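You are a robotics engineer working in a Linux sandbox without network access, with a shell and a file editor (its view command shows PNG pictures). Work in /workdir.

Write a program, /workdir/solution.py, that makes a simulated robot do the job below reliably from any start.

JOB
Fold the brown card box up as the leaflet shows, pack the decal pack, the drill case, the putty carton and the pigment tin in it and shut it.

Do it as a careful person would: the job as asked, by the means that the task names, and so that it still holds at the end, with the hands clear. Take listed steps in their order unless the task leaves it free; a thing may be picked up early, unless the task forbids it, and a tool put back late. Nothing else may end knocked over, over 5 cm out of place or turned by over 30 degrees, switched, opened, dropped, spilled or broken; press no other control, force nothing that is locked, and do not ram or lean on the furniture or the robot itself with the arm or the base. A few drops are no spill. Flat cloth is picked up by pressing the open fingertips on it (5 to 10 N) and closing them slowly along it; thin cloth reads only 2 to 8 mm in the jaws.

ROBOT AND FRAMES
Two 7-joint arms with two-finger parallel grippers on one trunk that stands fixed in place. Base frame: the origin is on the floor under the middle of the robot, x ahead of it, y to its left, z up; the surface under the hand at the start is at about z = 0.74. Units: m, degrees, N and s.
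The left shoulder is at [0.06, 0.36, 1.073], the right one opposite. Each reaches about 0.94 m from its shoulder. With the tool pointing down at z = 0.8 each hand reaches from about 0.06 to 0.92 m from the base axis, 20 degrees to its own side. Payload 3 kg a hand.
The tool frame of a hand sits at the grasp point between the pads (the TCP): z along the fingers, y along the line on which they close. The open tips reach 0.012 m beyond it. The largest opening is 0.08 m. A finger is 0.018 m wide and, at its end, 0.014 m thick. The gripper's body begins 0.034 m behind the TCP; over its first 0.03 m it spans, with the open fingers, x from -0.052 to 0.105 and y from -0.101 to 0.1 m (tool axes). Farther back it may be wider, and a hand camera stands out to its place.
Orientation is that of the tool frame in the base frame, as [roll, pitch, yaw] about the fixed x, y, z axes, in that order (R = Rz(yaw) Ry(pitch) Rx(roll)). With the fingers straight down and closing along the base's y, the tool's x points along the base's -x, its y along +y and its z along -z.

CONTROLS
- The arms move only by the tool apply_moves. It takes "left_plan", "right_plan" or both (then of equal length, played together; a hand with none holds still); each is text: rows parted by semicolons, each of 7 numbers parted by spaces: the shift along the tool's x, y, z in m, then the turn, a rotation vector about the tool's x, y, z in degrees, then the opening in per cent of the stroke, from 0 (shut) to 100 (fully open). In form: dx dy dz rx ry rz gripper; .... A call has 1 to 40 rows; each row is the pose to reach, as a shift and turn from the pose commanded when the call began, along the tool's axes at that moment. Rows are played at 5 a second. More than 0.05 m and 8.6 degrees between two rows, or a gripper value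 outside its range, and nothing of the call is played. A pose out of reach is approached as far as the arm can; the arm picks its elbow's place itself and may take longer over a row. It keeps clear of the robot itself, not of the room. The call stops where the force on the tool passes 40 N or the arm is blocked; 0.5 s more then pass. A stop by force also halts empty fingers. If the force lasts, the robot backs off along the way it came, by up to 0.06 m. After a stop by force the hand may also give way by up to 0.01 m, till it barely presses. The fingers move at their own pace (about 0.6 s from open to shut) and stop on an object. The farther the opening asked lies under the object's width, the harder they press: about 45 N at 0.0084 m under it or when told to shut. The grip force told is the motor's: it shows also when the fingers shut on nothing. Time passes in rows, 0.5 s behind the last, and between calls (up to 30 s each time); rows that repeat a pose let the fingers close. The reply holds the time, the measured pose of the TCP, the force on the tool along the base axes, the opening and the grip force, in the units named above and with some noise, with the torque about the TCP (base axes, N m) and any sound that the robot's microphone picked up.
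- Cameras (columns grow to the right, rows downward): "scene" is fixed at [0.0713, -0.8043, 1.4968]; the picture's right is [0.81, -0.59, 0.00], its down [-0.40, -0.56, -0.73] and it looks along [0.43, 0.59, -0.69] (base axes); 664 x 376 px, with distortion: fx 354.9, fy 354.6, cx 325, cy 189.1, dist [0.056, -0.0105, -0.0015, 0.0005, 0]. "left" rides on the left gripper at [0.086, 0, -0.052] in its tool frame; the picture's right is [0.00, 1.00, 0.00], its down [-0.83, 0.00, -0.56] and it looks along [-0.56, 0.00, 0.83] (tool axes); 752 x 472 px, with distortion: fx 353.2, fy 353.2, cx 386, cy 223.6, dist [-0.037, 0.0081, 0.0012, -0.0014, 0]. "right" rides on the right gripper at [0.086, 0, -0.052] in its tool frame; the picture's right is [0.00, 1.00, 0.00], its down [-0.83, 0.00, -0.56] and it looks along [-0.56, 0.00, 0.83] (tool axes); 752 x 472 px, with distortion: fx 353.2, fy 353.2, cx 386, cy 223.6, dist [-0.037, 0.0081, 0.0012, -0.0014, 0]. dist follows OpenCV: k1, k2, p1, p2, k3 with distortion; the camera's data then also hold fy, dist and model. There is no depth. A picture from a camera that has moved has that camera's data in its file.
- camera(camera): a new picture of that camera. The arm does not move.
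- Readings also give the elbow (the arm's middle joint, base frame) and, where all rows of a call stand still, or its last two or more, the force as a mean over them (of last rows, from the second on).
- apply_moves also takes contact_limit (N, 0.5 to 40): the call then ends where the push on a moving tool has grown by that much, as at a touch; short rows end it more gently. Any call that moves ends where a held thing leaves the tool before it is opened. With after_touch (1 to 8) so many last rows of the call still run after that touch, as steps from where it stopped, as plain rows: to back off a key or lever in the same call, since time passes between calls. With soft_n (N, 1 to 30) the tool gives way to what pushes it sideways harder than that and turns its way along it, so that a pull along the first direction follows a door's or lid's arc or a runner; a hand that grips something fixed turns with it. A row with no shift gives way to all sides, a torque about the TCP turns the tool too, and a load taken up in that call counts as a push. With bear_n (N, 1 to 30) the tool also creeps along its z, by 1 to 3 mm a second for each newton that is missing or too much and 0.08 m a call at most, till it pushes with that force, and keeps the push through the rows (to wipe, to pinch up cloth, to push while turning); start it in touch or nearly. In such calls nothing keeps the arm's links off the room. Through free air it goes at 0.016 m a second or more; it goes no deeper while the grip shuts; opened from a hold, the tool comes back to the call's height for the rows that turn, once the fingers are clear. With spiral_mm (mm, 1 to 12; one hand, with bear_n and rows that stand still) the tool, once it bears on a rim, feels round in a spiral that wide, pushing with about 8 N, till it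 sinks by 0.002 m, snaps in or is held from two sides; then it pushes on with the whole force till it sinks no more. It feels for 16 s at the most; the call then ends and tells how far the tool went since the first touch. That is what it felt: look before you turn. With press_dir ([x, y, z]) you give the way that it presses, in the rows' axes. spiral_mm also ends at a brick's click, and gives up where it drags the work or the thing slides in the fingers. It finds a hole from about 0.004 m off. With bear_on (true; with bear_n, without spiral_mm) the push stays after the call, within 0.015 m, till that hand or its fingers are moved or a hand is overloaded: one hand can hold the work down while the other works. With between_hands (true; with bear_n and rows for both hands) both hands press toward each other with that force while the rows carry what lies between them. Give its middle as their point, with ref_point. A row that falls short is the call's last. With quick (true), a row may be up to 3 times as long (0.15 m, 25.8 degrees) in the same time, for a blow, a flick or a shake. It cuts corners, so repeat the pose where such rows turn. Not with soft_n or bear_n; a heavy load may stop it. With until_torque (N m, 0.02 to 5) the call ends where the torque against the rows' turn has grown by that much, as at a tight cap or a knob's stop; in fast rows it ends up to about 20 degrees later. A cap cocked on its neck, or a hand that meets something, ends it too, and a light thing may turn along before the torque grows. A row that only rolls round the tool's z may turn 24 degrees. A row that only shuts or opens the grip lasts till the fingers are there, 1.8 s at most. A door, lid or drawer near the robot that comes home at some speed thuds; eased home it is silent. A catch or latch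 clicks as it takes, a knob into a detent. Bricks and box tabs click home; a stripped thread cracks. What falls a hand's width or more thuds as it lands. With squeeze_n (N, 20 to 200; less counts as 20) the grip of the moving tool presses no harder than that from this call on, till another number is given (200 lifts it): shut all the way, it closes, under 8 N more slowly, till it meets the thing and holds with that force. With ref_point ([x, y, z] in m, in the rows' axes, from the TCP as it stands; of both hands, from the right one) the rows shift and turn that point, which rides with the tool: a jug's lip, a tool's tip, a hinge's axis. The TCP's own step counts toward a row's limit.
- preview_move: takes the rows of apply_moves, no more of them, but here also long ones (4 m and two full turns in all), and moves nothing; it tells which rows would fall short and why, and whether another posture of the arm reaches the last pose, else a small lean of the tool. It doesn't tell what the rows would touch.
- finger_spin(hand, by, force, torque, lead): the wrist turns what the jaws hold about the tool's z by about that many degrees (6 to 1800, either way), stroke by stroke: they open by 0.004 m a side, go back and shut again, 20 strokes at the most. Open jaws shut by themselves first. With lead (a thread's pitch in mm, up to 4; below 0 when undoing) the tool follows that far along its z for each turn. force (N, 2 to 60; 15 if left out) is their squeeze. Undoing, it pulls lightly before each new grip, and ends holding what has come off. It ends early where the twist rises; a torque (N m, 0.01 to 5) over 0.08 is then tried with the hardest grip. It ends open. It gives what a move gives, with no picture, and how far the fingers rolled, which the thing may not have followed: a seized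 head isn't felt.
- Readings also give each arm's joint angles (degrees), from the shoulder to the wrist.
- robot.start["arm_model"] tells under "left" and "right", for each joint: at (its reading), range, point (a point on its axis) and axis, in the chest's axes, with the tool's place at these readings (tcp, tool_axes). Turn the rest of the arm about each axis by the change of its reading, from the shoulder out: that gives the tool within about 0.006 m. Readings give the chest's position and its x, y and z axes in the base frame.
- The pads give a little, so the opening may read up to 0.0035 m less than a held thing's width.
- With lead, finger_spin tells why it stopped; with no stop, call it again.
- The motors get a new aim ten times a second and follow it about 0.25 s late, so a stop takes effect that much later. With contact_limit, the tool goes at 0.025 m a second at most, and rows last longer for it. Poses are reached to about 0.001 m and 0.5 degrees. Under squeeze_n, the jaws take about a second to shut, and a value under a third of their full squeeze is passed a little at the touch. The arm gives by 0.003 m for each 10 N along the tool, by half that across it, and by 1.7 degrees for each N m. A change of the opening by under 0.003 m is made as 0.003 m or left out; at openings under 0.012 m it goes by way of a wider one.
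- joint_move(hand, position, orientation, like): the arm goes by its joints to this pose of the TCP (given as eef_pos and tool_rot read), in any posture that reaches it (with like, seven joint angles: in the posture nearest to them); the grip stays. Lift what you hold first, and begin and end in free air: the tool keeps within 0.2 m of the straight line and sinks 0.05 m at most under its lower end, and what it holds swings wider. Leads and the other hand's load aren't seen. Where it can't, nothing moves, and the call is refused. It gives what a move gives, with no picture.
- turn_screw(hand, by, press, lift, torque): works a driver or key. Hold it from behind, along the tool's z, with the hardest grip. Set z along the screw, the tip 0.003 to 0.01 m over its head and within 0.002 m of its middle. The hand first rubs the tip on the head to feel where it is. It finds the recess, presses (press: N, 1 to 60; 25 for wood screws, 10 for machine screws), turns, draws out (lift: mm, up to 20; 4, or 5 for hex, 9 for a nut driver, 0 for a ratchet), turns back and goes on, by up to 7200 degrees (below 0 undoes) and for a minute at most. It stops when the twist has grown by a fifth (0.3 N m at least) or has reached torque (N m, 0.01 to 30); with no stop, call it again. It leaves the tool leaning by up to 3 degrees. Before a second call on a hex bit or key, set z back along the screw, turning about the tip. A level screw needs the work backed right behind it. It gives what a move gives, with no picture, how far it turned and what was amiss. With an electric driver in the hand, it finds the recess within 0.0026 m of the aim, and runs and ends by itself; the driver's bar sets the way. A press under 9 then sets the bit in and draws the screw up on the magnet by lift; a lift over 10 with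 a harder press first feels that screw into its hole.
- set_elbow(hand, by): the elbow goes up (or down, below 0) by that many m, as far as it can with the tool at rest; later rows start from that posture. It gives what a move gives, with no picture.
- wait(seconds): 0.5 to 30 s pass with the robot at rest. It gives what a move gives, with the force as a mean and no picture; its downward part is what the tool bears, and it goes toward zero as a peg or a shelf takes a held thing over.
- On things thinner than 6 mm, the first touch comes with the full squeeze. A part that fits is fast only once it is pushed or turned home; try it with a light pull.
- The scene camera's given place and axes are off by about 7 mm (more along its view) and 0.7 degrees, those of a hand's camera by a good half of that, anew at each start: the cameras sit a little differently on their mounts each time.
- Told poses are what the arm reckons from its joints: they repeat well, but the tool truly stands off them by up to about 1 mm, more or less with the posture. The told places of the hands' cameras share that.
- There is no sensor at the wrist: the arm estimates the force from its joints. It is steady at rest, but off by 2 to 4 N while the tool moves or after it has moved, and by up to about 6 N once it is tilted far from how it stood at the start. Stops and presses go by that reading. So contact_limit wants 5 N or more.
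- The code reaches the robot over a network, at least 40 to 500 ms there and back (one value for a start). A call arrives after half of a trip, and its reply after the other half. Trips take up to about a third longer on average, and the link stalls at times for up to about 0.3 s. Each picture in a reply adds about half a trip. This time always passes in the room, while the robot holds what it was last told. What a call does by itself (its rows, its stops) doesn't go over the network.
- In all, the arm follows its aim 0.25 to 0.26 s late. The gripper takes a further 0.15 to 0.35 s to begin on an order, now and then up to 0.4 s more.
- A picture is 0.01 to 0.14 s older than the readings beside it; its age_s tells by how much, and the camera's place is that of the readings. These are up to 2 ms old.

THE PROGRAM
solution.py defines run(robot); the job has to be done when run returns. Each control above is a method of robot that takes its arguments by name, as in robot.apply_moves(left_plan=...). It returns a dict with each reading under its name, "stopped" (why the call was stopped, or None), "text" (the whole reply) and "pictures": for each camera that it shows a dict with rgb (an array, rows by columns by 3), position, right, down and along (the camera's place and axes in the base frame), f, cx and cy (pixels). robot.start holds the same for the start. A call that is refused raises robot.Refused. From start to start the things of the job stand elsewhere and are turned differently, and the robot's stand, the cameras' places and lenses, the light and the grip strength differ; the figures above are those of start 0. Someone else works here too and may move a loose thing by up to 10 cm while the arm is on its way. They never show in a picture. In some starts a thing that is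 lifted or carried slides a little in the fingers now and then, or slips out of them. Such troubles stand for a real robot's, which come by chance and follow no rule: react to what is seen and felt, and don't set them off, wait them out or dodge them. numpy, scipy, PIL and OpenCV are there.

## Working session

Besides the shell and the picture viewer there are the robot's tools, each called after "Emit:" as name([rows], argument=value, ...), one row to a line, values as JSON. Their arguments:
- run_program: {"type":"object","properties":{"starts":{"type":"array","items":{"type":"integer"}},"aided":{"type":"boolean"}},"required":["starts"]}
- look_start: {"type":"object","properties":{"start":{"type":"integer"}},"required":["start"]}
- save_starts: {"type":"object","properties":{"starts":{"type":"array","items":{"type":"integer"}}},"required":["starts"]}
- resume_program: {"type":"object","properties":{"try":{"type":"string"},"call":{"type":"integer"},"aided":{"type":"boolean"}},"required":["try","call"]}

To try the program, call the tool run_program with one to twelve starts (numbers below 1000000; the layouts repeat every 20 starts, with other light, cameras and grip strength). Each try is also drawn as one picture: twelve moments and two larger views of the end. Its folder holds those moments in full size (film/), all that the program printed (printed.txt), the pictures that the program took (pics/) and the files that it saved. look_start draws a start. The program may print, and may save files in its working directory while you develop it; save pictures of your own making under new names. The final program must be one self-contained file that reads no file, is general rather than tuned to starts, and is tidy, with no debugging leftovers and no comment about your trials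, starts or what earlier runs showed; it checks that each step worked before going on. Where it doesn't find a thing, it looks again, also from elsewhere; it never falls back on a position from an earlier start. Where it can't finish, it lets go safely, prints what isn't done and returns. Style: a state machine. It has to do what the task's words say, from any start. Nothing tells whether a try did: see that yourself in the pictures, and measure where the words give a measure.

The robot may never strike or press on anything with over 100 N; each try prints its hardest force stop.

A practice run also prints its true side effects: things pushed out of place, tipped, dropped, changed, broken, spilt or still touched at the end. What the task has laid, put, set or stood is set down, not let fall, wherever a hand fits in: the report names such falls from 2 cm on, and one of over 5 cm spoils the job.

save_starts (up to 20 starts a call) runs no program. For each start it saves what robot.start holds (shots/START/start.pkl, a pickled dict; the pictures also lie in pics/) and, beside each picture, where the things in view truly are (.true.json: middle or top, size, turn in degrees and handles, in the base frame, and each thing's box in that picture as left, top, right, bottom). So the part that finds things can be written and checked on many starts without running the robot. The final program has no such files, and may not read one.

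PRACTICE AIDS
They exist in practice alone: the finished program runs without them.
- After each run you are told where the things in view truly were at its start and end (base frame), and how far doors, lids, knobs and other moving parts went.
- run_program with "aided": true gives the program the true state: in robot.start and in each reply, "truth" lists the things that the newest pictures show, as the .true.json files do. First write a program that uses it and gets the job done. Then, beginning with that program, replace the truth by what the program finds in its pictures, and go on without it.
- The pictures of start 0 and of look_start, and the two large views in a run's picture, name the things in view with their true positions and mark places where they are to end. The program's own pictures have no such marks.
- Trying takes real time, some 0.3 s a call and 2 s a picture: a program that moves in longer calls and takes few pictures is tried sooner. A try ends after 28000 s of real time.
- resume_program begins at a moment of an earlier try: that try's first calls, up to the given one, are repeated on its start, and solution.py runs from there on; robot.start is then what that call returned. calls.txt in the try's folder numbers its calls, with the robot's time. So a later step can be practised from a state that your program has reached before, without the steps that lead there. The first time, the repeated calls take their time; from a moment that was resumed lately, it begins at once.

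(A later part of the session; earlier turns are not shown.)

```bash
cd /workdir; cat src/c_fold.py
```

```text
OUTWARD = {"left": -1, "right": 1}      # each hand's side of the box, along the box's y


def end_of(hand, yaw):
    """The end of the box that lies on this hand's side: -1 for the front, 1 for the lid."""
    return OUTWARD[hand] * (1 if cos(yaw) < 0 else -1)


class Folder:
    """The hand movements that fold the card. All places are in the frame of the box."""

    def __init__(self, arms):
        self.arms = arms
        self.move = arms.move
        self.box = None
        self.gripped = None     # where the left hand reckons the box to be while it grips the front wall

    # Holding and sliding the flat card

    def watch(self, hand, out, x=0, height=190, lean=-8):
        """The way from which a hand's camera looks at the box from that hand's end."""
        end = end_of(hand, self.box.yaw)
        return self.box.way((x, end * out, height), (0, end), (0, lean * end), gap=80, rest=1)

    def hold(self, hand, x, out, lean, force):
        """Sets both open fingertips on the card and bears on it."""
        def at(height, push=0, **how):
            way = self.box.way((x, end * out, height), (0, end), (0, end * lean), (0, end * 9), gap=80, **how)
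            way.point += push * self.arms.giving(hand, way.point)
            return way

        end, push = end_of(hand, self.box.yaw), force - 3
        self.move(**{hand: [at(70), at(22), at(6, step=8)]})
        idle = self.arms.force(hand)[2]
        self.move(**{hand: [at(2, step=1.4), at(3, push, step=3.2)]})
        for _ in range(3):
            missing = force - (self.arms.force(hand)[2] - idle)
            if abs(missing) < 4:
                return
            push += np.clip(missing, -10, 8)
            self.move(**{hand: [at(3, push, step=1.5)]})
        raise Trouble("the %s hand does not bear on the card" % hand)

    def let_go(self, hand):
        """The ways that take a hand off the card and up."""
        rise = TABLE + 90 - self.arms.aim[hand][0][2]
        return [self.arms.shifted(hand, (0, 0, 18), step=9), self.arms.shifted(hand, (0, 0, rise))] if rise > 18 else []

    def slide(self, hand, side, path):
        """Grips a side wall that stands and takes the card through these frames by it; a big turn takes two grips."""
        def at(frame, height, gap, **how):
            return frame.way((side * 92, 0, height), (0, camera), gap=gap, **how)

        easy = np.array([-1, -OUTWARD[hand], 0])
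        for part in np.array_split(path, 1 + (abs(path[-1].yaw - self.box.yaw) > 90)):
            camera = np.sign(part[len(part) // 2].axes[:, 1] @ easy)
            over = at(self.box, 110, 50)
            via = [Way(over.point, Frame(0, 0, 0).way((0, 0, 0), easy).axes)] * int(len(part) < len(path))
            self.move(**{hand: via + [over, at(self.box, 28, 50, step=25), at(self.box, 28, 0, rest=2)]}, squeeze_n=40)
            self.note('handle')
            if not 1.0 < self.arms.gap(hand) < 6:
                raise Trouble("the side wall is not in the fingers")
            self.move(**{hand: [at(frame, 30, 0) for frame in (self.box, *part)] + [at(part[-1], 28, 0, rest=1)]}, carrying=True)
            self.box = part[-1]
            self.note('slid')
            self.move(**{hand: [at(self.box, 28, 30, rest=1), at(self.box, 110, 30)]}, squeeze_n=200)

    # Getting a flat panel up by its edge

    def pad(self, crease, out, camera):
        """A function that gives the way with the outer pad's lower edge at (s, z) from a crease."""
        crease, out = np.array(crease, float), np.array(out, float)

        def at(s, z, lean=2.2, gap=80, **how):
            return self.box.way((*(crease + s * out), z), camera, lean * out, gap / 2 * out, gap=gap, **how)
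        return at

    def pad_off(self, hand, at, s, z):
        """How far the outer pad's lower edge is outward of and above (s, z)."""
        (point, axes), way = self.arms.pose(hand), at(s, z)
        out = unit(at(s + 1, z).point - way.point)
        edge = np.array([0, np.sign(out @ axes[:, 1]), 0])
        off = point + axes @ (edge * self.arms.gap(hand) / 2 + (0, 0, 12)) - way.point - way.axes @ (edge * 40 + (0, 0, 12))
        return off @ out, off[2]

    def feel_table(self, hand, at, s):
        """Touches the table with the outer pad. Gives the height to ask for that has the pad just clear of it."""
        self.move(**{hand: [at(s, 90), at(s, 16), at(s, 4, 3, step=6)]})
        lag = self.pad_off(hand, at, s, 4)[1]
        self.move(**{hand: [at(s, -2.8 - lag, 3, step=1.8)]})
        table = max(self.pad_off(hand, at, s, 0)[1], -0.8)
        self.note('lag %.1f table %.1f' % (lag, table))
        if table > 2.6:
            raise Trouble("the pad came down on something")
        self.move(**{hand: [at(s, table + 0.6 - lag)]})
        return table + 0.6 - lag

    def side_crease(self, hand, side):
        """Gives a flat side wall a first bend: the back of a finger bears against its edge and lifts it."""
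        def at(s, z, y=55, **how):
            return self.box.way((side * (91.5 + s), end * y, z), (0, end), (-2.5 * side, 0), (-14 * side, 0), gap=0, **how)

        end = end_of(hand, self.box.yaw)
        self.move(**{hand: [at(47, 150, 130, rest=1), at(47, 70, 130), at(47, 25), at(47, 7, step=6)]}, squeeze_n=200)
        lag = self.arms.tip(hand)[2] - TABLE - 7.6
        self.move(**{hand: [at(47, -lag, step=1.8)]})
        top = self.arms.tip(hand)[2] - TABLE - 0.6
        self.note('lag %.1f top %.1f' % (lag, top))
        if top > 14 or self.arms.gap(hand) > 3:
            raise Trouble("the fingers came down on something")
        low = min(top, 4.2) - 2.7 - lag
        self.move(**{hand: [at(47, low + 6), at(60, low + 6, step=7), at(60, low, step=3), at(47.5, low, step=2.6)]})
        self.note('pushed')
        self.move(**{hand: [at(53 * cos(a) - 5.5 - a / 9, low + 53 * sin(a)) for a in (2, 5, 9, 14, 20, 27, 34, 41)]})
        self.note('up')
        self.move(**{hand: [at(48, 36), at(64, 40), at(64, 70, 130), at(40, 130, 130)]})
        self.note('rest')

    @staticmethod
    def swing(at, angle):
        """The way of a pad that has pushed a side wall up to this angle."""
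        lean = np.interp(angle, (10, 23, 60, 125), (2.2, 5, 5, 14))
        if angle <= 90:
            return at(53 * cos(angle) + 1.5 * sin(angle) - np.interp(angle, (25, 60), (5, 3)), min(53 * sin(angle) - 7, 40.5), lean)
        return at(39 * cos(angle) - 1.5 * sin(angle), 1.5 + 39 * sin(angle) + 2.5 * cos(angle), lean)

    # The leaflet's steps 2 to 5: the tray

    def side_wall(self, hand, side, angle):
        """Folds a side wall that stands at this angle far over, so that it springs back to upright."""
        end = end_of(hand, self.box.yaw)
        at = self.pad((side * 91.5, end * 25), (side, 0), (0, end))
        low = np.clip(53 * sin(min(angle, 90)) - 9, 3, 17)
        self.move(**{hand: [at(63, 90), at(63, 25), at(61, low, step=12), at(50, low, step=6)]
                     + [self.swing(at, a) for a in (16, 23, 32, 41, 50, 60, 70, 80, 90, 102, 114, 125) if 53 * sin(a) > low + 7]})
        idle = self.arms.force(hand)
        for s, z in ((-29, 29), (-33, 24), (-36, 19.5), (-38, 15)):
            self.move(**{hand: [at(s, z, 14, step=3)]})
            self.note('over')
            if np.linalg.norm(self.arms.force(hand) - idle) > 20:
                break
        self.arms.wait(4)
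        self.note('held')
        self.move(**{hand: [at(-30, 30, 14), at(-12, 42, 12), at(16, 42, 6), at(16, 80)]})

    def ear(self, hand, side):
        """Sweeps an ear round with the inner finger and pinches it toward its side wall."""
        end = OUTWARD[hand]

        def at(x, y, z, gap, **how):
            return self.box.way((side * x, end * y, z), (0, end), gap=gap, **how)

        def on_ear(angle, z, off=1.5, **how):
            out = np.array([side * cos(np.clip(angle + 8, 33, 90)), end * sin(np.clip(angle + 8, 33, 90))])
            corner = (side * (91.5 - 46 * sin(angle) + off * cos(angle)), end * (68.3 + 46 * cos(angle) + off * sin(angle)), z)
            return self.box.way(corner, out, out * np.interp(angle, (50, 90), (5, 0)),
                                14 * side * end * np.array([-out[1], out[0]]) - 9 * out, gap=0, **how)

        ways = [on_ear(0, 80, 30), on_ear(0, 15, 28), on_ear(0, 15, step=9)]
        ways += [on_ear(angle, np.interp(angle, (50, 90), (15, 20))) for angle in np.linspace(8.2, 90, 11)]
        ways += [at(78, 82, 20, 0), at(84, 82, 20, 48, rest=3), at(84, 70, 20, 48, step=6), at(78, 68, 20, 40, rest=1),
                 at(78, 50, 20, 40, step=9), at(78, 42, 20, 40, step=8), at(82, 40, 20, 15), at(87, 40, 20, 15)]
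        self.move(**{hand: ways})
        self.arms.wait(3)
        self.note('pinched')
        self.move(**{hand: [at(85, 40, 20, 34), at(79, 40, 20, 34, rest=1), at(79, 40, 80, 34, step=20)]})

    def front(self, s, z, gap, lean=0, off=0, box=None, **how):
        """The left hand's way with a spot of its fingertips s outside the front crease; lean and off count outward."""
        return (box or self.box).way((0, -71.5 - s, z), (1, 0), (0, -lean), (0, -off), gap=gap, **how)

    def front_wall(self):
        """Lifts the inner wall, grips it, swings the front wall up by it and rolls it over once."""
        at, way = self.pad((0, -71.5), (0, -1), (1, 0)), self.front
        clear = self.feel_table("left", at, 119)
        self.move(left=[at(103, clear, step=2.8)] + [at(s, clear + z) for s, z in ((102.5, 2.5), (101.7, 8), (100, 16), (97, 25), (92.5, 35))])
        self.note('lifted')
        self.move(left=[at(115, 34, step=15), at(115, 5, step=15), at(114, clear + 0.5, step=2.5), at(103, clear + 0.5, step=6)]
                  + [at(*p) for p in ((101.5, 8), (99, 18), (95, 29), (88.5, 41), (80, 53), (68, 62), (56, 64))]
                  + [at(57, 45, step=10), at(61, 21, step=10)]
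                  + [way(63, 20, gap, 0, gap / 2) for gap in (64, 48, 32, 16)] + [way(55.5, 19, 0, rest=3)])
        self.note('gripped')
        if not 1.0 < self.arms.gap("left") < 6:
            raise Trouble("the inner wall is not in the fingers")
        arc = [way(56.5 * cos(a + 6) - 10.5 * sin(a / 2), 1.5 + 56.5 * sin(a + 6) + 10.5 * cos(a / 2), 0, -a / 2)
               for a in (8, 18, 30, 42, 54, 64)]
        self.move(left=arc)
        self.move(left=[Way(arc[-1].point, arc[-1].axes, 50, rest=2), way(10, 72, 50, 0, 25)]
                  + [way(s, z, 50, 0, 25, step=step) for s, z, step in
                     ((-5, 76, 10), (-19, 73, 10), (-26, 65, 8), (-28, 55, 8), (-27, 48, 8))])
        self.arms.wait(2.5)
        self.note('rolled')
        self.move(left=[way(s, z, 50, 0, 25, step=15) for s, z in ((-25, 70), (-10, 95), (40, 115))])

    def inner_wall(self):
        """Rolls the inner wall down inside, pinches it to the front wall and presses its tabs home."""
        way = self.front
        self.move(left=[way(72, 115, 46), way(72, 84, 46)]
                  + [way(s, z, 46, step=14) for s, z in ((38, 85), (13, 79), (-4, 68))]
                  + [way(-11, 56, 46, step=8), way(-16, 44, 52, step=7), way(-16, 32, 54, step=7),
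                     way(-14, 22, 50, step=5), way(-10, 14, 42, step=5, rest=2)])
        self.note('down')
        self.move(left=[way(-10, 14, 0), way(-6, 14, 0, step=2), way(-3.6, 14, 0, rest=3)], squeeze_n=200)
        self.note('shut')
        clicks = self.arms.heard.count("click")
        self.move(left=[way(-3.6, 14, 0, rest=4), way(-3.6, 10, 0, step=1)], squeeze_n=20)
        clicks += self.arms.heard.count("click")
        for height in (7, 5.5, 4, 2.5):
            self.note('more')
            if clicks >= 2 or self.arms.force("left")[2] > 31:
                break
            self.move(left=[way(-3.6, height, 0, step=1)])
            clicks += self.arms.heard.count("click")
        self.move(left=[way(-3.6, 12, 0, step=3), way(-3.6, 12, 30, rest=3), way(-3.6, 90, 30)], squeeze_n=200)
        return clicks

    # Steps 6 and 7: the lid

    def tray(self, pitch=0, **how):
        """The left hand's way that holds the front wall, the tray tipped forward on its front edge."""
        return self.front(1.5 - 5.1 * cos(pitch) + 36 * sin(pitch), 5.1 * sin(pitch) + 36 * cos(pitch), 0, pitch,
                          box=self.gripped, **how)

    def shift_tray(self, place, watching):
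        """Slides the tray to a new place, while the right hand goes along to where it watches from."""
        self.box = self.gripped = place
        self.move(left=[self.tray(step=14)], right=[watching("right")])

    def grip_tray(self):
        self.gripped = self.box
        self.move(left=[self.front(-3.6, 90, 36), self.front(-3.6, 36, 36, step=20), self.tray(rest=1)], squeeze_n=60)
        self.note('tray')
        if not 6 < self.arms.gap("left") < 13:
            raise Trouble("the front wall is not in the fingers")

    def lid_panel(self, crease, out, camera, flat):
        """Folds a wing or the flap: the outer finger gets under it, then the inner one holds the lid down.

        flat: it is pressed flat and so stays upright; else it keeps the spring that holds the lid shut.
        """
        crease, out = np.array(crease, float), np.array(out, float)

        def at(gap, lean, z=-3 if flat else 4.5, **how):
            return self.box.way((*(crease - 60 * out), z), camera, -lean * out, -(gap / 2 + 14) * out, gap=gap, **how)

        def hook(s, z, lean=20, **how):
            return self.box.way((*(crease + s * out), z), camera, lean * out, 40 * out, gap=80, **how)

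        def top(s, z, lean, **how):
            return self.box.way((*(crease + s * out), z), camera, -lean * out, 13 * out, gap=26, **how)

        self.move(left=[self.tray(8, step=2)], right=[hook(50, 100), hook(50, 25), hook(50, 7, step=7), hook(29, 7, step=8)])
        self.move(left=[self.tray(0, step=1.2)], right=[hook(31, 5.5, 14), hook(33, 4, 7), hook(34, 3, 1), at(80, 1, step=3)])
        over = [at(gap, np.interp(gap, (26, 34, 42, 50, 60, 72), (22, 23, 20, 14, 7, 2))) for gap in np.linspace(76.4, 26, 15)]
        if flat:
            self.move(right=over + [top(-22, 15, 14), top(-24, 12, 7), top(-28, 1, 2, step=3)])
            self.arms.wait(3)
            self.note('held')
            self.move(right=[top(-26, 20, 2, step=7), top(-20, 70, 0, step=14)])
        else:
            self.move(right=over[:9] + [at(44, 18.5, rest=2)])
            self.note('held')
            self.move(right=[at(54, 11), at(66, 5), at(78, 2, rest=1), at(78, 0, 70, step=16)])

    def wing(self, side):
        self.lid_panel((side * 87, 215), (side, 0), (0, 1), flat=True)

    def flap(self):
        self.lid_panel((0, 257), (0, 1), (1, 0), flat=False)

    def behind(self, y, z, lean=45, **how):
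        """The right hand's way that leans out behind the lid, the lower edge of its fingertips at (y, z)."""
        return self.box.way((0, y, z), (0, 1), (0, lean), (0, -9), gap=30, **how)

    @staticmethod
    def lid_spot(wall, lid, reach, off):
        """The spot reach along the lid and off its middle plane, for the angles of the back wall and the lid."""
        whole = wall + lid
        return (0, 71.5 + 53.5 * cos(wall) + reach * cos(whole) + off * sin(whole),
                1.5 + 53.5 * sin(wall) + reach * sin(whole) - off * cos(whole))

    def back_wall(self):
        """Tips the tray, gets under the lid and pushes the back wall upright."""
        def on_lid(wall, lid, reach):
            spot = self.lid_spot(wall, lid, reach, 1.5 + 9 * abs(sin(wall + lid + 45)))
            return self.box.way(spot, (0, 1), (0, 45), gap=30, step=20)

        self.move(right=[self.behind(300, 120, 20), self.behind(300, 70)])
        self.move(left=[self.tray(20, step=2.5)])
        self.move(right=[self.behind(208, 70, step=25)])
        self.move(left=[self.tray(0, step=2.5)])
        self.move(right=[on_lid(*pose) for pose in ((31, 19, 100), (42, 28, 100), (52, 36, 100), (60, 30, 65),
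                                                    (70, 24, 35), (80, 20, 15), (91, 18, 8))])
        self.arms.wait(3)
        self.note('held')
        self.move(right=[self.behind(y, z, step=20) for y, z in ((110, 62), (150, 65), (230, 90))] + [self.behind(310, 120)])

    def free_tray(self):
        self.move(left=[self.arms.shifted("left", (0, 0, 0), gap=36, rest=2), self.arms.shifted("left", (0, 0, 75))], squeeze_n=200)

    # Step 8: shutting

    def astride(self, wall, lid, reach, lean=45, **how):
        """The right hand's way with its front finger on the lid's outer face and its rear finger behind the back wall."""
        spot = self.lid_spot(wall, lid, reach, 1.5 + 7 * abs(sin(wall + lid + lean)))
        return self.box.way(spot, (1, 0), (0, lean), (0, -47), gap=80, **how)

    def ahead(self, y, z, off=0, **how):
        """The left hand's way that leans out over the front wall, its fingertips at (y, z)."""
        return self.box.way((0, y, z), (0, -1), (0, -38), (0, off), gap=50, **how)

    def on_flap(self, lid, flap, **how):
        _, y, z = self.lid_spot(90, lid, 132, 0)
        whole = 90 + lid + flap
        return self.ahead(y + 23 * cos(whole) + 1.5 * sin(whole), z + 23 * sin(whole) - 1.5 * cos(whole), 9, **how)

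    def shut(self):
        """The right hand brings the lid over and backs the box; the left one steadies it, then tucks the flap in."""
        ahead, astride = self.ahead, self.astride
        self.move(left=[ahead(-80, 110), ahead(-72, 72), ahead(-72, 59, step=5), ahead(-71, 49, step=2)],
                  right=[astride(34, 0, 210), astride(34, 0, 122), astride(38, 0, 122)])
        self.note('steady')
        self.move(right=[astride(*pose, step=20) for pose in ((45, 2, 118), (60, 6, 108), (75, 10, 96), (84, 20, 85),
                                                              (86, 35, 76), (87, 45, 72))])
        self.note('132')
        self.move(left=[ahead(-73, 59, step=4), ahead(-115, 62, step=16), ahead(-130, 150, step=30)])
        self.move(right=[astride(90, 60, 70, step=10)])
        self.note('150')
        self.move(left=[ahead(-76, 145), self.on_flap(60, 55, step=8)] + [self.on_flap(60, a) for a in (66, 77, 88, 98, 106, 112)])
        self.note('bent')
        self.move(left=[self.on_flap(lid, flap) for lid, flap in ((63, 112), (66, 112), (69, 112), (71, 110), (73, 110))],
                  right=[astride(90, *pose) for pose in ((63, 70.5, 43), (66, 71, 41), (69, 72, 38), (71, 72.5, 36), (73, 73, 35))])
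        self.note('lowered')
        self.move(left=[ahead(-73, 68, step=3), ahead(-97, 72, step=10), ahead(-120, 110)])
        self.move(right=[astride(90, *pose, step=4) for pose in ((80, 78, 27), (92.5, 82, 16))])
        self.arms.wait(2)
        self.note('shut')
        self.move(right=[self.arms.shifted("right", (0, 3, 10), step=3), self.arms.shifted("right", (0, 10, 90), step=25)])

    def note(self, tag):
        self.arms.robot.show(tag, self.arms, self.box)
```

```bash
cd /workdir; cat src/d_plan.py src/e_card.py
```

```text
BASE = Frame(0, 0, 0)
MIDDLE = np.array([0, 58, 0])
LID = [(x * side, y) for side in (-1, 1) for x, y in ((92, -72), (92, 0), (92, 72), (132, 185), (132, 236), (70, 302))] + [
    (0, y) for y in range(-72, 303, 62)]
STRIP = LID + [(x * side, y) for side in (-1, 1) for x, y in ((45, -185), (86, -182), (50, -130), (105, -128))]
BLANK = STRIP + [(x * side, y) for side in (-1, 1) for x, y in ((135, -127), (144, -108), (144, -55), (144, 0), (144, 55), (144, 108))]
STEPS = [("side crease", 1), ("side wall", 1), ("side crease", -1), ("side wall", -1),
         ("back ear", -1), ("back ear", 1), ("front ear", 1), ("front ear", -1),
         ("front wall", 0), ("inner wall", 0), ("wing", 1), ("wing", -1), ("flap", 0), ("back wall", 0)]


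def needs(step, side):
    """The spots of the box's frame that have to be free for a step, and those over which each wrist comes."""
    tray = LID + [(x, -170) for x in (-90, 0, 90)]
    if step == "side crease":
        return BLANK + [(side * 245, 30), (side * 245, 75), (side * 165, 160)], {"right": [(side * 155, 52)], "left": [(0, -140)]}
    if step == "side wall":
        return BLANK + [(side * 192, 10), (side * 192, 45), (0, -240)], {"right": [(side * 122, 25)], "left": [(0, -207)]}
    if step == "back ear":
        return STRIP + [(side * 205, 100), (side * 205, 160), (0, -240)], {"right": [(side * 145, 115)], "left": [(0, -207)]}
    if step == "front ear":
        return STRIP + [(side * 205, -100), (side * 205, -160)], {"right": [(0, 260)], "left": [(side * 145, -115)]}
    if step in ("front wall", "inner wall"):
        return STRIP + [(0, -210)], {"right": [(0, 260)], "left": [(0, 32)]}
    if step == "wing":
        return tray + [(side * 200, 195), (side * 200, 235)], {"right": [(side * 170, 215), (0, 215)], "left": [(0, -60)]}
    return tray + [(0, 380)], {"right": [(0, 215), (0, 400)], "left": [(-50, 0), (0, -220)]}


def spread(x, y, yaw, spots):
    """Where spots of the box come to lie for many places of it at once."""
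    x, y, yaw = (np.asarray(value, float)[..., None] for value in (x, y, yaw))
    along, across = np.array(spots, float).T
    return np.stack([x + cos(yaw) * along - sin(yaw) * across, y + sin(yaw) * along + cos(yaw) * across], -1)


def strain(hand, spots):
    """By how much spots are too near to a shoulder or too far from it."""
    reach = np.linalg.norm(spots - SHOULDERS[hand], axis=-1)
    return np.maximum(np.maximum(310 - reach, reach - 765), 0)


def work_place(table, box, steps):
    """A place for the box that suits the first of these steps and, less so, the next; None where it lies well enough."""
    def cost(step, *place):
        room, wrists = needs(*step)
        tight = np.maximum(18 - table.clearance(spread(*place, room)).min(-1), 0)
        over = np.maximum(12 - table.inside(spread(*place, [(92, -72), (92, 72), (55, -150), (55, 170)])).min(-1), 0)
        reach = sum(strain(hand, spread(*place, wrists[hand])).max(-1) for hand in HANDS)
        return (tight ** 2 + over ** 2) / 10 + (reach / 6) ** 2 + (wrap(place[2] - 183) / 13) ** 4

    x, y, yaw = places = np.meshgrid(np.arange(340, 700, 5), np.arange(-380, 40, 10), np.arange(162, 205, 3))
    first = cost(steps[0], *places)
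    if cost(steps[0], box.x, box.y, box.yaw) < first.min() + 4:
        return None
    costs = 3 * first + sum(np.minimum(cost(step, *places), 6) for step in steps[1:5] if step in STEPS)
    costs += (np.hypot(x - box.x, y - box.y) / 120) ** 2 + (np.hypot(x - 530, y + 130) / 120) ** 2 + ((yaw - 182) / 12) ** 2
    return Frame(*(values.flat[costs.argmin()] for values in places))


def first_wall(table, box):
    """The side wall that is easiest to fold where the blank lies, and the hand for it."""
    def cost(hand, side):
        place, end = (box.x, box.y, box.yaw), end_of(hand, box.yaw)
        room = table.clearance(spread(*place, [(side * 245, 30 * end), (side * 245, 75 * end)]))
        wrists = {hand: [(side * 155, 52 * end), (side * 65, 25 * end)], OTHER[hand]: [(side * -30, -140 * end), (0, -207 * end)]}
        reach = sum(strain(each, spread(*place, wrists[each])).max() for each in HANDS)
        return 3 * max(18 - room.min(), 0) + reach / 2 + 15 * (hand == "left") + 2 * (side * cos(box.yaw) > 0)

    return min(product(HANDS, (1, -1)), key=lambda choice: cost(*choice))


def slide_plan(table, box, place, sides):
    """How to take the card to a new place by a side wall: the hand, the wall and the frames to pass.

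    The frames lie on a bow that keeps the card off the things around.
    """
    first, last, best = box.to_base(MIDDLE)[:2], place.to_base(MIDDLE)[:2], (np.inf,)
    swing = wrap(place.yaw - box.yaw)
    outline = [(x, y) for x, y in BLANK if not (y < 130 and abs(x) > 110 and np.sign(x) in sides)]
    for swing in [swing] + [swing - 360 * np.sign(swing)] * int(abs(swing) > 150):
        for bow in product(range(-120, 121, 20), repeat=2):
            length = np.linalg.norm(last - first) + 3 * np.linalg.norm(bow) + 3.3 * abs(swing)
            steps = np.linspace(0, 1, int(length / 22) + 3)
            yaws = box.yaw + swing * steps
            middles = first + np.outer(steps, last - first) + np.outer(4 * steps * (1 - steps), bow)
            poses = *(middles - spread(0, 0, yaws, [MIDDLE[:2]])[:, 0]).T, yaws
            tight = np.maximum(15 - table.clearance(spread(*poses, outline)).min(1), 0)
            over = np.maximum(60 - table.inside(middles), 0)
            for hand, side in product(HANDS, sides):
                reach = strain(hand, spread(*poses, [(side * 92, 0)])[:, 0])
                cost = np.sum(tight ** 2 + over ** 2 + (reach / 2) ** 2) + length + 100 * (hand == "left") - side
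                if cost < best[0]:
                    best = cost, hand, side, [Frame(*pose) for pose in zip(*poses)][1:]
    return best[1:]


def both(line):
    return [line, [(-x, y) for x, y in line]]


def panel_table():
    """Each panel of the flat blank: its parent, the two ends of its crease and its cut edges."""
    panels = {
        ("front wall", 0): (None, [(92, -71.5), (-92, -71.5)], both([(92, -71.5), (92, -124.7)])),
        ("wall top", 0): (("front wall", 0), [(90, -124.7), (-90, -124.7)], both([(90, -124.7), (89, -132)])),
        ("inner wall", 0): (("wall top", 0), [(89, -132), (-89, -132)], both([(89, -132), (86, -182), (68, -182)])
                            + both([(66, -186), (34, -186)]) + [[(32, -182), (-32, -182)]]),
        ("back wall", 0): (None, [(-92, 71.5), (92, 71.5)], both([(92, 71.5), (92, 125)])),
        ("lid", 0): (("back wall", 0), [(-87, 125), (87, 125)], []),
        ("flap", 0): (("lid", 0), [(-82, 257), (82, 257)], [[(82, 257), (81, 282), (71, 303.5), (-71, 303.5), (-81, 282), (-82, 257)]])}
    for side in (-1, 1):
        def flipped(line, end=1):
            return [(side * x, end * y) for x, y in line]

        panels["side wall", side] = None, flipped([(91.5, 68.3), (91.5, -68.3)])[::side], [flipped([(144.5, -68.3), (144.5, 68.3)])]
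        panels["wing", side] = ("lid", 0), flipped([(87, 252), (87, 131)])[::side], [
            flipped([(87, 131), (110, 148), (126, 171), (132, 190), (132, 236), (87, 252)])]
        for name, end in (("back ear", 1), ("front ear", -1)):
            panels[name, side] = ("side wall", side), flipped([(94.5, 68.3), (143.5, 68.3)], end)[::side * end], [
                flipped([(94.5, 68.3), (94.5, 127.5), (133.5, 127.5), (143.5, 107.5), (143.5, 68.3)], end)]
    return panels


PANELS = panel_table()
UP = np.array([0, 0, 1.0])


def pieces_of(line):
    """The middles and directions of short pieces of a line in the middle plane of the flat card."""
    line = np.c_[line, np.full(len(line), 1.5)]
    return np.array([(a + (b - a) * (k + 0.5) / n, unit(b - a)) for a, b in zip(line, line[1:])
                     for n in [round(np.linalg.norm(b - a) / 19)] for k in range(n)]).reshape(-1, 2, 3)


class Card:
    """The card with its panels at given angles, in the frame of the box."""

    def __init__(self, angles):
        self.angles = angles
        self.places = {None: (np.eye(3), np.zeros(3))}
        self.outlines = {None: np.array([(92, 72), (-92, 72), (-92, -72), (92, -72)], float)}
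        for key, (parent, crease, cuts) in PANELS.items():
            first, last = np.c_[crease, (1.5, 1.5)]
            axes, shift = self.places[parent]
            folded = axes @ turn(angles[key] * unit(last - first))
            self.places[key] = folded, shift + (axes - folded) @ first
            corners = crease + sum(cuts, []) + sum((other[1] for other in PANELS.values() if other[0] == key), [])
            self.outlines[key] = cv2.convexHull(np.float32(corners))[:, 0].astype(float)

    def lines(self, eye, keys):
        """The pieces of these panels' edges that show from eye: their middles, directions and whether they are flat creases."""
        found = []
        for key in keys:
            axes, shift = self.places[key]
            if key is None:
                found += [(piece + (1.5 * UP, 0 * UP), False) for line in both([(32, -64.5), (68, -64.5)]) for piece in pieces_of(line)]
                continue
            parent, crease, cuts = PANELS[key]
            seen = (eye - shift) @ axes
            centre = np.r_[self.outlines[key].mean(0), 1.5]
            for middle, along in np.vstack([pieces_of(cut) for cut in cuts] or [np.zeros((0, 2, 3))]):
                out = np.cross(along, UP) * np.sign(np.cross(along, UP) @ (middle - centre))
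                hidden = out @ unit(seen - middle) < 0.05
                found.append(((shift + axes @ (middle + hidden * 1.5 * np.sign(seen[2]) * UP), axes @ along), False))
            faces, flat = np.array([axes[:, 2], self.places[parent][0][:, 2]]), abs(self.angles[key]) < 12
            for middle, along in pieces_of(crease):
                middle = shift + axes @ middle
                inside = faces @ (eye - middle) > 0
                corner = 1.5 * faces.sum(0) / max(1 + faces[0] @ faces[1], 0.5) * (1 if inside.all() else -0.8)
                if inside.all() or not flat:
                    found.append(((middle + corner, axes @ along), flat))
        middles, alongs = np.array([piece for piece, _ in found]).reshape(-1, 2, 3).transpose(1, 0, 2)
        shown = ~self.hides(middles, eye)
        return middles[shown], alongs[shown], np.array([flat for _, flat in found], bool)[shown]

    def hides(self, points, eye):
        hidden = np.zeros(len(points), bool)
        for key, (axes, shift) in self.places.items():
            near, far, outline = (points - shift) @ axes, (eye - shift) @ axes, self.outlines[key]
            share = (1.5 - near[:, 2]) / (far[2] - near[:, 2] + 1e-9)
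            hits, sides = (near + share[:, None] * (far - near))[:, None, :2] - outline, np.roll(outline, -1, 0) - outline
            hidden |= (share > 0.004) & (share < 1) & (sides[:, 0] * hits[..., 1] > sides[:, 1] * hits[..., 0]).all(1)
        return hidden


def profiles(view, box, middles, alongs, flat, reach):
    """How much each piece looks like an edge or a crease at offsets across it, in steps of half a mm.

    Gives which pieces the picture shows, and for those their pixels, the pixel step of 1 mm across them and the evidence.
    """
    first, last = (view.pixels(box.to_base(middles + k * alongs)) for k in (-7, 7))
    pixels, run = view.pixels(box.to_base(middles)), last - first
    length = np.linalg.norm(run, axis=1, keepdims=True) + 1e-9
    size = np.linalg.norm(box.to_base(middles) - view.eye, axis=1, keepdims=True) / view.picture["f"]
    across = run[:, ::-1] * (1, -1) / length / size
    offsets = np.arange(-reach - 8, reach + 8.1, 0.5)
    spots = pixels[:, None, None] + run[:, None, None] * np.linspace(-0.55, 0.55, 11)[:, None, None] + across[:, None, None] * offsets[:, None]
    shade, shown = view.read(view.shade, spots)
    shade, shown = shade.mean(1), shown.all(1)
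    good = shown[:, len(offsets) // 2] & (length * size > 4)[:, 0]
    step = 2.4 * (gaussian_filter1d(shade, 2.4, order=1) - gaussian_filter1d(shade, 7, order=1))
    edge = np.hypot(1.3 * step, 9 * gaussian_filter1d(shade, 3, order=2))
    edge = gaussian_filter1d(edge / (edge + 0.025), 1.5)
    dark = 36 * gaussian_filter1d(shade, 6, order=2)
    evidence = np.where(flat[:, None], 0.4 * dark / (np.abs(dark) + 0.015), edge - gaussian_filter1d(edge, 12))
    return good, pixels[good], across[good], (evidence * shown)[good, 16:-16]


def vote(views, box, card, keys, reach, swing):
    """The frame within reach and swing of box at which these panels' edges show best, and their mean evidence there."""
    shifts = np.linspace(-reach, reach, 21)
    moves = np.array(list(product(shifts, shifts, np.linspace(-swing, swing, 11))))
    pivot = np.vstack([card.lines(box.from_base(view.eye), keys)[0] for view in views] + [[0, 0, 0]]).mean(0)
    span, score, count = int(reach + 3 * swing + 3), np.zeros(len(moves)), 0
    for view in views:
        middles, alongs, flat = card.lines(box.from_base(view.eye), keys)
        good, pixels, across, evidence = profiles(view, box, middles, alongs, flat, span)
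        steps = (1, 0, 0), (0, 1, 0), np.radians(np.cross(UP, middles[good] - pivot))
        slopes = np.array([((view.pixels(box.to_base(middles[good] + step)) - pixels) * across).sum(1) for step in steps])
        places = np.rint(2 * (span + moves @ np.nan_to_num(slopes / (across ** 2).sum(1)))).astype(int)
        score += evidence[np.arange(len(evidence)), np.clip(places, 0, 4 * span)].sum(1)
        count += len(evidence)
    x, y, yaw = moves[score.argmax()]
    return Frame(*box.to_base(pivot + (x, y, 0) - turn((0, 0, yaw)) @ pivot)[:2], box.yaw + yaw), score.max() / max(count, 20)


def edge_marks(view, box, card, keys, reach=3):
    """The marks for fit() of the edges that show within reach of where the card has them."""
    middles, alongs, flat = card.lines(box.from_base(view.eye), keys)
    good, pixels, across, evidence = profiles(view, box, middles, alongs, flat, reach)
    peak = np.clip(evidence.argmax(1), 1, 4 * reach - 1)
    before, top, after = (evidence[np.arange(len(peak)), peak + k] for k in (-1, 0, 1))
    off = peak / 2 - reach + 0.25 * (after - before) / np.maximum(2 * top - before - after, 1e-9)
    found = (top > 0.05) & (top >= before) & (top >= after)
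    return middles[good][found], (pixels + across * off[:, None])[found], (across / (across ** 2).sum(1, keepdims=True))[found]


def hinge_scan(views, box, angles, key, trials):
    """The evidence for each of these angles of a panel, from its own edges and those of the panels that hang on it."""
    family, scores = [key] + [other for other in PANELS if key in ancestors(other)], []
    for angle in trials:
        card = Card(angles | {key: angle})
        scores.append(sum(profiles(view, box, *card.lines(box.from_base(view.eye), family), 1)[3].max(1).sum() for view in views))
    return np.array(scores)


def ancestors(key):
    parent = PANELS[key][0]
    return [parent] + ancestors(parent) if parent else []
```

```bash
cd /workdir; cat src/f_job.py src/dev.py e25.py
```

```text
# The things to pack: length, width and height, and their place and turn in the box.
ITEMS = {"decal pack": ((66, 40, 16), (-40, -11, 0)), "drill case": ((58, 36, 17), (42, -13, 0)),
         "pigment tin": ((39, 39, 18), (39, 36, 90)), "putty carton": ((82, 26, 18), (-26, 42, 0))}
LID_STEPS = ("wing", "flap", "back wall")
SURVEYS = [((555, 170), (555, -230)), ((480, 60), (480, -400)), ((640, 260), (640, -140))]


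class Job:
    """The state machine: each state is a method that gives the name of the next state."""

    def __init__(self, robot):
        self.robot = robot
        self.arms = Arms(robot)
        self.hands = Folder(self.arms)
        self.fixes = {hand: np.zeros(6) for hand in HANDS}
        self.todo = STEPS + [(name, 0) for name in ITEMS] + [("lid", 0)]
        self.done, self.tries, self.tried = [], Counter(), False
        self.table, self.groups, self.views = None, [], []
        self.opener, self.holder, self.angle, self.clicks = "right", None, 0, 0
        self.items = {}

    def run(self):
        state, troubles = "survey", 0
        while state != "end":
            try:
                state = getattr(self, state)()
            except (Trouble, self.robot.Refused) as trouble:
                print("%s: %s" % (state, trouble))
                troubles += 1
                state = "end" if state == "leave" else "back_off" if troubles < 14 else "leave"
        if self.todo:
            print("Not done: " + ", ".join(dict.fromkeys(name for name, _ in self.todo)))
        else:
            print("The box is folded, packed and shut.")

    @property
    def box(self):
        return self.hands.box

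    @property
    def worker(self):
        """The hand that does the step at hand."""
        if len(self.done) < 2:
            return self.opener
        return "right" if self.todo[0][0] in ("side crease", "side wall", "back ear") + LID_STEPS else "left"

    def move(self, hand, ways, **options):
        self.arms.move(**{hand: ways}, **options)

    def look(self, *hands):
        for hand in hands:
            if self.arms.tip(hand)[2] > TABLE + 155:
                self.arms.untwist(hand)
        self.arms.settle(*hands)
        self.views = [View(self.robot.camera(camera=hand)["pictures"][hand], hand, self.arms.pose(hand),
                           self.arms.gap(hand), self.fixes) for hand in hands]
        return self.views

    def watching(self, hand):
        """The way from which a hand looks at the step at hand."""
        name, side = self.todo[0]
        if ("back wall", 0) in self.done or name == "back wall" and self.tried:
            return self.hands.watch(hand, 60) if hand == "left" else self.hands.astride(34, 0, 240)
        if name in LID_STEPS:
            return self.hands.watch(hand, 250, height=160) if hand == "right" else self.hands.watch(hand, 70)
        if name == "side crease" and hand == self.worker:
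            return self.hands.watch(hand, 120, 70 * side)
        return self.hands.watch(hand, 70, 40 * side) if hand == self.worker else self.hands.watch(hand, 190, height=170, lean=8)

    def stand_back(self):
        """Takes both hands off the box and up to where they see it."""
        self.arms.move(**{hand: self.hands.let_go(hand) + [self.watching(hand)] for hand in HANDS}, roughly=True)
        self.holder = None

    def overview(self, spots):
        ways = {hand: [self.arms.shifted(hand, (0, 0, max(0, TABLE + 350 - self.arms.aim[hand][0][2]))),
                       BASE.way((*spot, 460), (-1, 0), (34, 0), gap=80, rest=1)] for hand, spot in zip(HANDS, spots)}
        self.arms.move(**ways, roughly=True)
        return self.look(*HANDS)

    # The states

    def survey(self):
        """Finds the flat blank and maps the table."""
        seen = [View(self.robot.start["pictures"][hand], hand, self.arms.pose(hand), 80, self.fixes)
                for hand in HANDS if hand in self.robot.start["pictures"] and not self.views]
        for spots in SURVEYS:
            seen += self.overview(spots)
            if self.find_blank():
                self.table = self.map_table(seen)
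                self.choose_opener()
                return "find_box"
        raise Trouble("the flat box is not to be seen")

    def choose_opener(self):
        self.opener, side = first_wall(self.table, self.box)
        self.todo[:4] = [(name, side * each) for name, each in STEPS[:4]]

    def find_box(self):
        """Looks at the box with both hands clear of it, and from farther up where it is not as expected."""
        self.stand_back()
        if self.locate(self.look(*HANDS)):
            return "check"
        for spots in SURVEYS:
            if self.search(self.overview(spots)):
                self.tries["search"] += 1
                if not self.done and not self.tried:
                    self.choose_opener()
                return "find_box" if self.tries["search"] < 8 else "leave"
        raise Trouble("the box is not to be seen")

    def check(self):
        """Sees whether the step that was tried has worked, and goes on to the next one or tries again."""
        if self.tried and self.made(self.todo[0]):
            self.done.append(self.todo.pop(0))
        self.tried = False
        if not self.todo:
            return "leave"
        self.tries[self.todo[0]] += 1
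        name = self.todo[0][0]
        if self.tries[self.todo[0]] > 6:
            return "leave"
        return "pick" if name in ITEMS else "shut" if name == "lid" else "grip" if name in LID_STEPS else "place"

    def place(self):
        """Slides the card to where the hands have room for the step."""
        walls = [side for name, side in self.done if name == "side wall"]
        place = walls and self.tries[self.todo[0]] < 4 and work_place(self.table, self.box, self.todo)
        if not place:
            return "hold"
        hand, side, path = slide_plan(self.table, self.box, place, walls)
        other = OTHER[hand]
        self.stand_back()
        away = -OUTWARD[other]
        aside = max(away * frame.to_base((side * 92, 0, 0))[1] for frame in path + [self.box]) + 290
        self.move(other, [BASE.way((480, away * aside, 230), (0, away), gap=80)], roughly=True)
        self.hands.slide(hand, side, path)
        return "find_box"

    def hold(self):
        """Has the idle hand hold the card down, and looks where it then lies."""
        (name, side), worker, holder = self.todo[0], self.worker, OTHER[self.worker]
        if self.holder == worker:
            self.stand_back()
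            if not self.locate(self.look(*HANDS)):
                return "find_box"
        if self.holder != holder:
            self.hands.hold(holder, *((side * (22 if self.done else -30), 59, 23, 28) if name == "side crease" else (0, 150, 15, 26)
                                      if name in ("side wall", "back ear") else (0, 205, 15, 21)))
            self.holder = holder
            self.move(worker, [self.watching(worker)], roughly=True)
            if not self.locate(self.look(worker)):
                return "find_box"
        return "fold"

    def grip(self):
        """Takes the tray by its front wall and brings it to where the lid can be worked."""
        place = work_place(self.table, self.box, self.todo)
        if self.holder != "left" or place:
            if self.holder != "left":
                self.hands.grip_tray()
                self.holder = "left"
            self.move("right", self.hands.let_go("right") + [self.watching("right")], roughly=True)
            if place:
                self.hands.shift_tray(place, self.watching)
            if not self.locate(self.look("right")):
                raise Trouble("the lid is not where the grip should have it")
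        return "fold"

    def fold(self):
        """Folds one panel, then looks at it."""
        (name, side), worker, hands = self.todo[0], self.worker, self.hands
        self.tried = True
        if name == "side crease":
            hands.side_crease(worker, side)
            return "find_box"
        if name == "side wall":
            hands.side_wall(worker, side, self.angle)
        elif name.endswith("ear"):
            hands.ear(worker, side)
        elif name == "front wall":
            hands.front_wall()
        elif name == "inner wall":
            self.clicks = hands.inner_wall()
        elif name == "wing":
            hands.wing(side)
        elif name == "flap":
            hands.flap()
        else:
            hands.back_wall()
            hands.free_tray()
            return "find_box"
        self.move(worker, [self.watching(worker)], roughly=True)
        return "check" if self.locate(self.look(worker)) else "find_box"

    def seek(self, name):
        """Finds a thing and brings the left hand over it. Gives its frame and the height of its top."""
        width = ITEMS[name][0][1]
        for spots in [None] + SURVEYS:
            if spots:
                self.sight(name, self.overview(spots))
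            for _ in range(3):
                if name not in self.items:
                    break
                before = self.items.pop(name)[0]
                self.move("left", [self.arms.shifted("left", (0, 0, 20)), before.way((0, 0, 140), (1, 0), gap=width + 12, rest=1)])
                if self.sight(name, self.look("left")) and np.linalg.norm(self.items[name][0].origin - before.origin) < 25:
                    return self.items[name]
        raise Trouble("the %s is not to be seen" % name)

    def pick(self):
        """Grips a thing and lifts it."""
        name = self.todo[0][0]
        item, top = self.seek(name)
        self.move("left", [item.way((0, 0, top + 15), (1, 0)), item.way((0, 0, top - 8), (1, 0), step=8),
                           item.way((0, 0, top - 8), (1, 0), gap=0)], squeeze_n=30)
        self.hands.note('grip ' + name)
        if abs(self.arms.gap("left") - ITEMS[name][0][1] + 1) > 4:
            raise Trouble("the %s is not in the fingers" % name)
        self.move("left", [item.way((0, 0, 100), (1, 0), step=25)], carrying=True)
        return "put"

    def put(self):
        """Carries the thing over the box, looks where that is, and sets the thing down in it."""
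        def at(z, **how):
            return self.box.way((x, y, z), (cos(turned), -sin(turned)), **how)

        name = self.todo[0][0]
        (_, width, height), (x, y, turned) = ITEMS[name]
        self.move("left", [at(130, step=35, rest=1)], carrying=True)
        if not self.locate(self.look("left")):
            raise Trouble("the box has been moved")
        self.tried = True
        self.move("left", [at(75, step=30), at(height + 7, step=20), at(height - 5, step=4)], carrying=True)
        self.hands.note('set')
        self.move("left", [at(height - 5, gap=width + 7, rest=1), at(140, step=30, rest=1)], squeeze_n=200)
        return "check" if self.locate(self.look("left")) else "find_box"

    def shut(self):
        self.move("left", [self.watching("left")], roughly=True)
        if not self.locate(self.look("left")):
            return "find_box"
        self.tried = True
        self.hands.shut()
        return "find_box"

    def clear_hands(self):
        """Opens the fingers a little and draws each hand back and up, the one that holds the box last."""
        for hand in sorted(HANDS, key=lambda each: each == self.holder) * 2:
            self.arms.settle(hand)
            point, axes = self.arms.aim[hand]
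            if point[2] < TABLE + 120:
                toward = (self.arms.tip(OTHER[hand]) - point) * (1, 1, 0)
                back = np.array([0, 0, 1]) if axes[:, 2] @ toward < 0 else -axes[:, 2]
                self.move(hand, [Way(point, axes, min(80, self.arms.gap(hand) + 14), rest=2), Way(point + 20 * back, axes, step=7),
                                 Way(point + 80 * back, axes, step=20)], roughly=True, squeeze_n=200)
        self.holder = None

    def back_off(self):
        self.clear_hands()
        return "find_box" if self.table else "survey"

    def leave(self):
        self.clear_hands()
        return "end"


import pickle
np.set_printoptions(precision=1, suppress=True, linewidth=200)
SHORT = {'right side': 'S+', 'left side': 'S-', 'right back ear': 'eb+', 'left back ear': 'eb-', 'right front ear': 'ef+',
         'left front ear': 'ef-', 'front wall': 'F', 'wall top': 'T', 'inner wall': 'I', 'back wall': 'B', 'lid': 'L',
         'right lid wing': 'w+', 'left lid wing': 'w-', 'lid flap': 'fl'}


class Spy:
    """Wraps the robot: logs replies, keeps the truth and the pictures."""

    def __init__(s, robot):
        s.robot, s.start, s.Refused, s.T, s.seen, s.pics, s.n = robot, robot.start, robot.Refused, {}, [], [], 0
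        s.state, s.log, s.tag = {}, [], ''
        s.note(robot.start)
        for h in HANDS:
            if h in robot.start.get('pictures', {}): s.keep(robot.start, h)

    def note(s, r):
        s.seen = []
        for t in r.get('truth') or []:
            n = t['name'].replace('brown card box ', ''); s.T[n] = t; s.seen.append(n)
        if 'left_eef_pos' in r: s.state = {k: v for k, v in r.items() if k not in ('pictures', 'text', 'truth')}

    def keep(s, r, cam):
        p = dict(r['pictures'][cam]); p.update(cam=cam, state=s.state, truth=r.get('truth'), tag='%d %s' % (s.n, s.tag), **{k: s.__dict__.get(k) for k in ('done', 'box', 'tried', 'fixes')}); p['all'] = dict(s.T)
        s.pics.append(p)

    def say(s, *a): s.log.append(' '.join(map(str, a)))

    def __getattr__(s, name):
        def call(**a):
            r = getattr(s.robot, name)(**a); s.n += 1; s.note(r)
            if name == 'camera': s.keep(r, a['camera'])
            else:
                extra = [l[:130] for l in r['text'].split('\n') if l and not l.startswith(('time_s', 'left_', 'right_', 'chest', 'left joints', 'right joints'))
                         and 'changed by as much' not in l and 'stops so far' not in l]
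                if extra: s.say('   >>', s.n, extra)
            return r
        return call

    def save(s):
        pickle.dump(s.pics, open('views.pkl', 'wb')); open('log.txt', 'w').write('\n'.join(s.log) + '\n')

    def frame(s):
        t = s.T['brown card box']; f = Frame(1000 * t['centre'][0], 1000 * t['centre'][1], t['yaw'])
        P = np.array([f.from_base(1000 * np.array(s.T[n]['centre'])) for n in ('brown card box', 'lid', 'lid flap', 'back wall', 'front wall', 'wall top', 'inner wall') if n in s.seen] or [(0, 0, 0)])
        if np.ptp(P[:, 1]) < 90: return f
        k, c = np.polyfit(P[:, 1], P[:, 0], 1)
        return Frame(*f.to_base((c, 0, 0))[:2], f.yaw - np.clip(np.degrees(k), -.5, .5))

    def show(s, tag, arms, box, hands=HANDS):
        o = '#%d %.0fs %s' % (s.n, arms.reading['time_s'], tag)
        last = s.__dict__.setdefault('last', {})
        for h in hands:
            now = np.r_[arms.tip(h), arms.gap(h), arms.force(h) / 2]
            if h not in last or np.abs(now - last[h]).max() > 1.6:
                last[h] = now
                o += ' %s%s g%.0f F%s' % (h[0], box.from_base(arms.tip(h)).round(0).astype(int), arms.gap(h), (box.axes.T @ arms.force(h)).round(0).astype(int))
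        for n in SHORT:
            if n in s.seen and abs(s.T[n]['now'] - last.get(n, 0)) > 1.9:
                last[n] = s.T[n]['now']; o += ' %s=%.0f' % (SHORT[n], last[n])
        if 'brown card box' in s.seen:
            b = s.T['brown card box']; t = s.frame(); now = np.r_[box.from_base(t.origin)[:2], wrap(t.yaw - box.yaw)]
            if np.abs(now - last.get('box', 99)).max() > 1.1 or b['tilt'] > 2:
                last['box'] = now; o += ' | box %s %s' % (now, b['tilt'] or '')
        s.say(o.replace('   ', ' ').replace('  ', ' ').replace('[ ', '['))


LR = {1: 'right ', -1: 'left '}


def hinge_name(step):
    name, side = step
    return {'side crease': LR.get(side, '') + 'side', 'side wall': LR.get(side, '') + 'side', 'wing': LR.get(side, '') + 'lid wing', 'flap': 'lid flap'}.get(name, LR.get(side, '') + name)


class Dev(Job):
    """The job with a log; the truth stands in for what the pictures cannot tell yet."""

    def __init__(s, robot):
        s.spy = Spy(robot); Job.__init__(s, s.spy)
        for name in ('survey', 'find_box', 'place', 'hold', 'grip', 'fold', 'pick', 'put', 'shut', 'back_off', 'leave'):
            def wrapped(name=name):
                s.spy.tag = '%s %s' % (name, s.todo[:1]); s.spy.done = list(s.done)
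                if s.todo and s.todo[0][0] == STOP: return 'end'
                if name in ('fold', 'pick', 'shut', 'back_off', 'leave'): s.spy.say('==', s.spy.tag)
                try: return getattr(Job, name)(s)
                except Trouble as e: s.spy.say('!!', e); s.box and s.hands.note('trouble'); raise
            setattr(s, name, wrapped)

    def look(s, *hands):
        s.spy.box, s.spy.tried, s.spy.fixes = s.box and (s.box.x, s.box.y, s.box.yaw), s.tried, dict(s.fixes)
        before = [list(s.arms.reading[h + '_joint angles']) for h in hands]; views = Job.look(s, *hands)
        for h, q in zip(hands, before):
            if abs(q[2] - s.arms.reading[h + '_joint angles'][2]) > 3: s.spy.say('untwist', h, np.int32(q), np.int32(s.arms.reading[h + '_joint angles']))
        return views

    def blank(s, box, views, reaches=(16, 8, 4)):
        for reach in reaches:
            group = box, [(view, crease_marks(view, box, reach)) for view in views]
            frames, miss = fit(s.groups + [group], HANDS); box = frames[-1]
        s.groups.append((box, group[1]))
        return box

    def find_blank(s):
        if MOCK: s.hands.box = s.spy.frame(); return True
        box, score = find_blank(s.views[1:])
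        s.hands.box = s.blank(box, s.views); s.hands.note('blank %.2f' % score)
        return score > .7

    def map_table(s, seen): return MOCK or Table(seen, s.box)

    def locate(s, views):
        if MOCK: s.hands.note(s.spy.tag); return True
        if not s.done and not s.tried and len(s.groups) < 3: s.hands.box = s.blank(s.box, views); s.hands.note('seen'); return True
        s.hands.note(s.spy.tag.split()[0])
        if 'brown card box' not in s.spy.seen: s.spy.say('no box in truth'); return True
        s.hands.box = s.spy.frame(); s.spy.last['box'] = np.zeros(3); return True

    def search(s, views): return s.locate(views)

    def made(s, step):
        if MOCK: return True
        if step[0] in ITEMS:
            t = s.spy.T[step[0]]; p = s.box.from_base(1000 * np.array(t['centre']))
            s.spy.say(step[0], p, wrap(t['yaw'] - s.box.yaw, 180), t['tilt'])
            return abs(p[0]) < 80 and abs(p[1]) < 60 and p[2] < 20
        s.angle = s.spy.T[hinge_name(step)]['now']
        return s.angle > {'side crease': 7, 'side wall': 79, 'front wall': 20, 'inner wall': 80, 'back wall': 25, 'flap': 30, 'lid': 85}.get(step[0], 72)

    def sight(s, name, views):
        for each in ITEMS:
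            if each in s.spy.seen or MOCK:
                t = s.spy.T[each]; size = ITEMS[each][0]
                s.items[each] = Frame(1000 * t['centre'][0], 1000 * t['centre'][1], 45 + (t['yaw'] - 45) % 180 if size[0] > size[1] else 135), 1000 * t['foot_top_z'][1] - TABLE
        return name in s.items


MOCK, STOP = 0, 'back ear'


def run(robot):
    d = Dev(robot)
    try: d.run()
    finally: d.spy.save()
```

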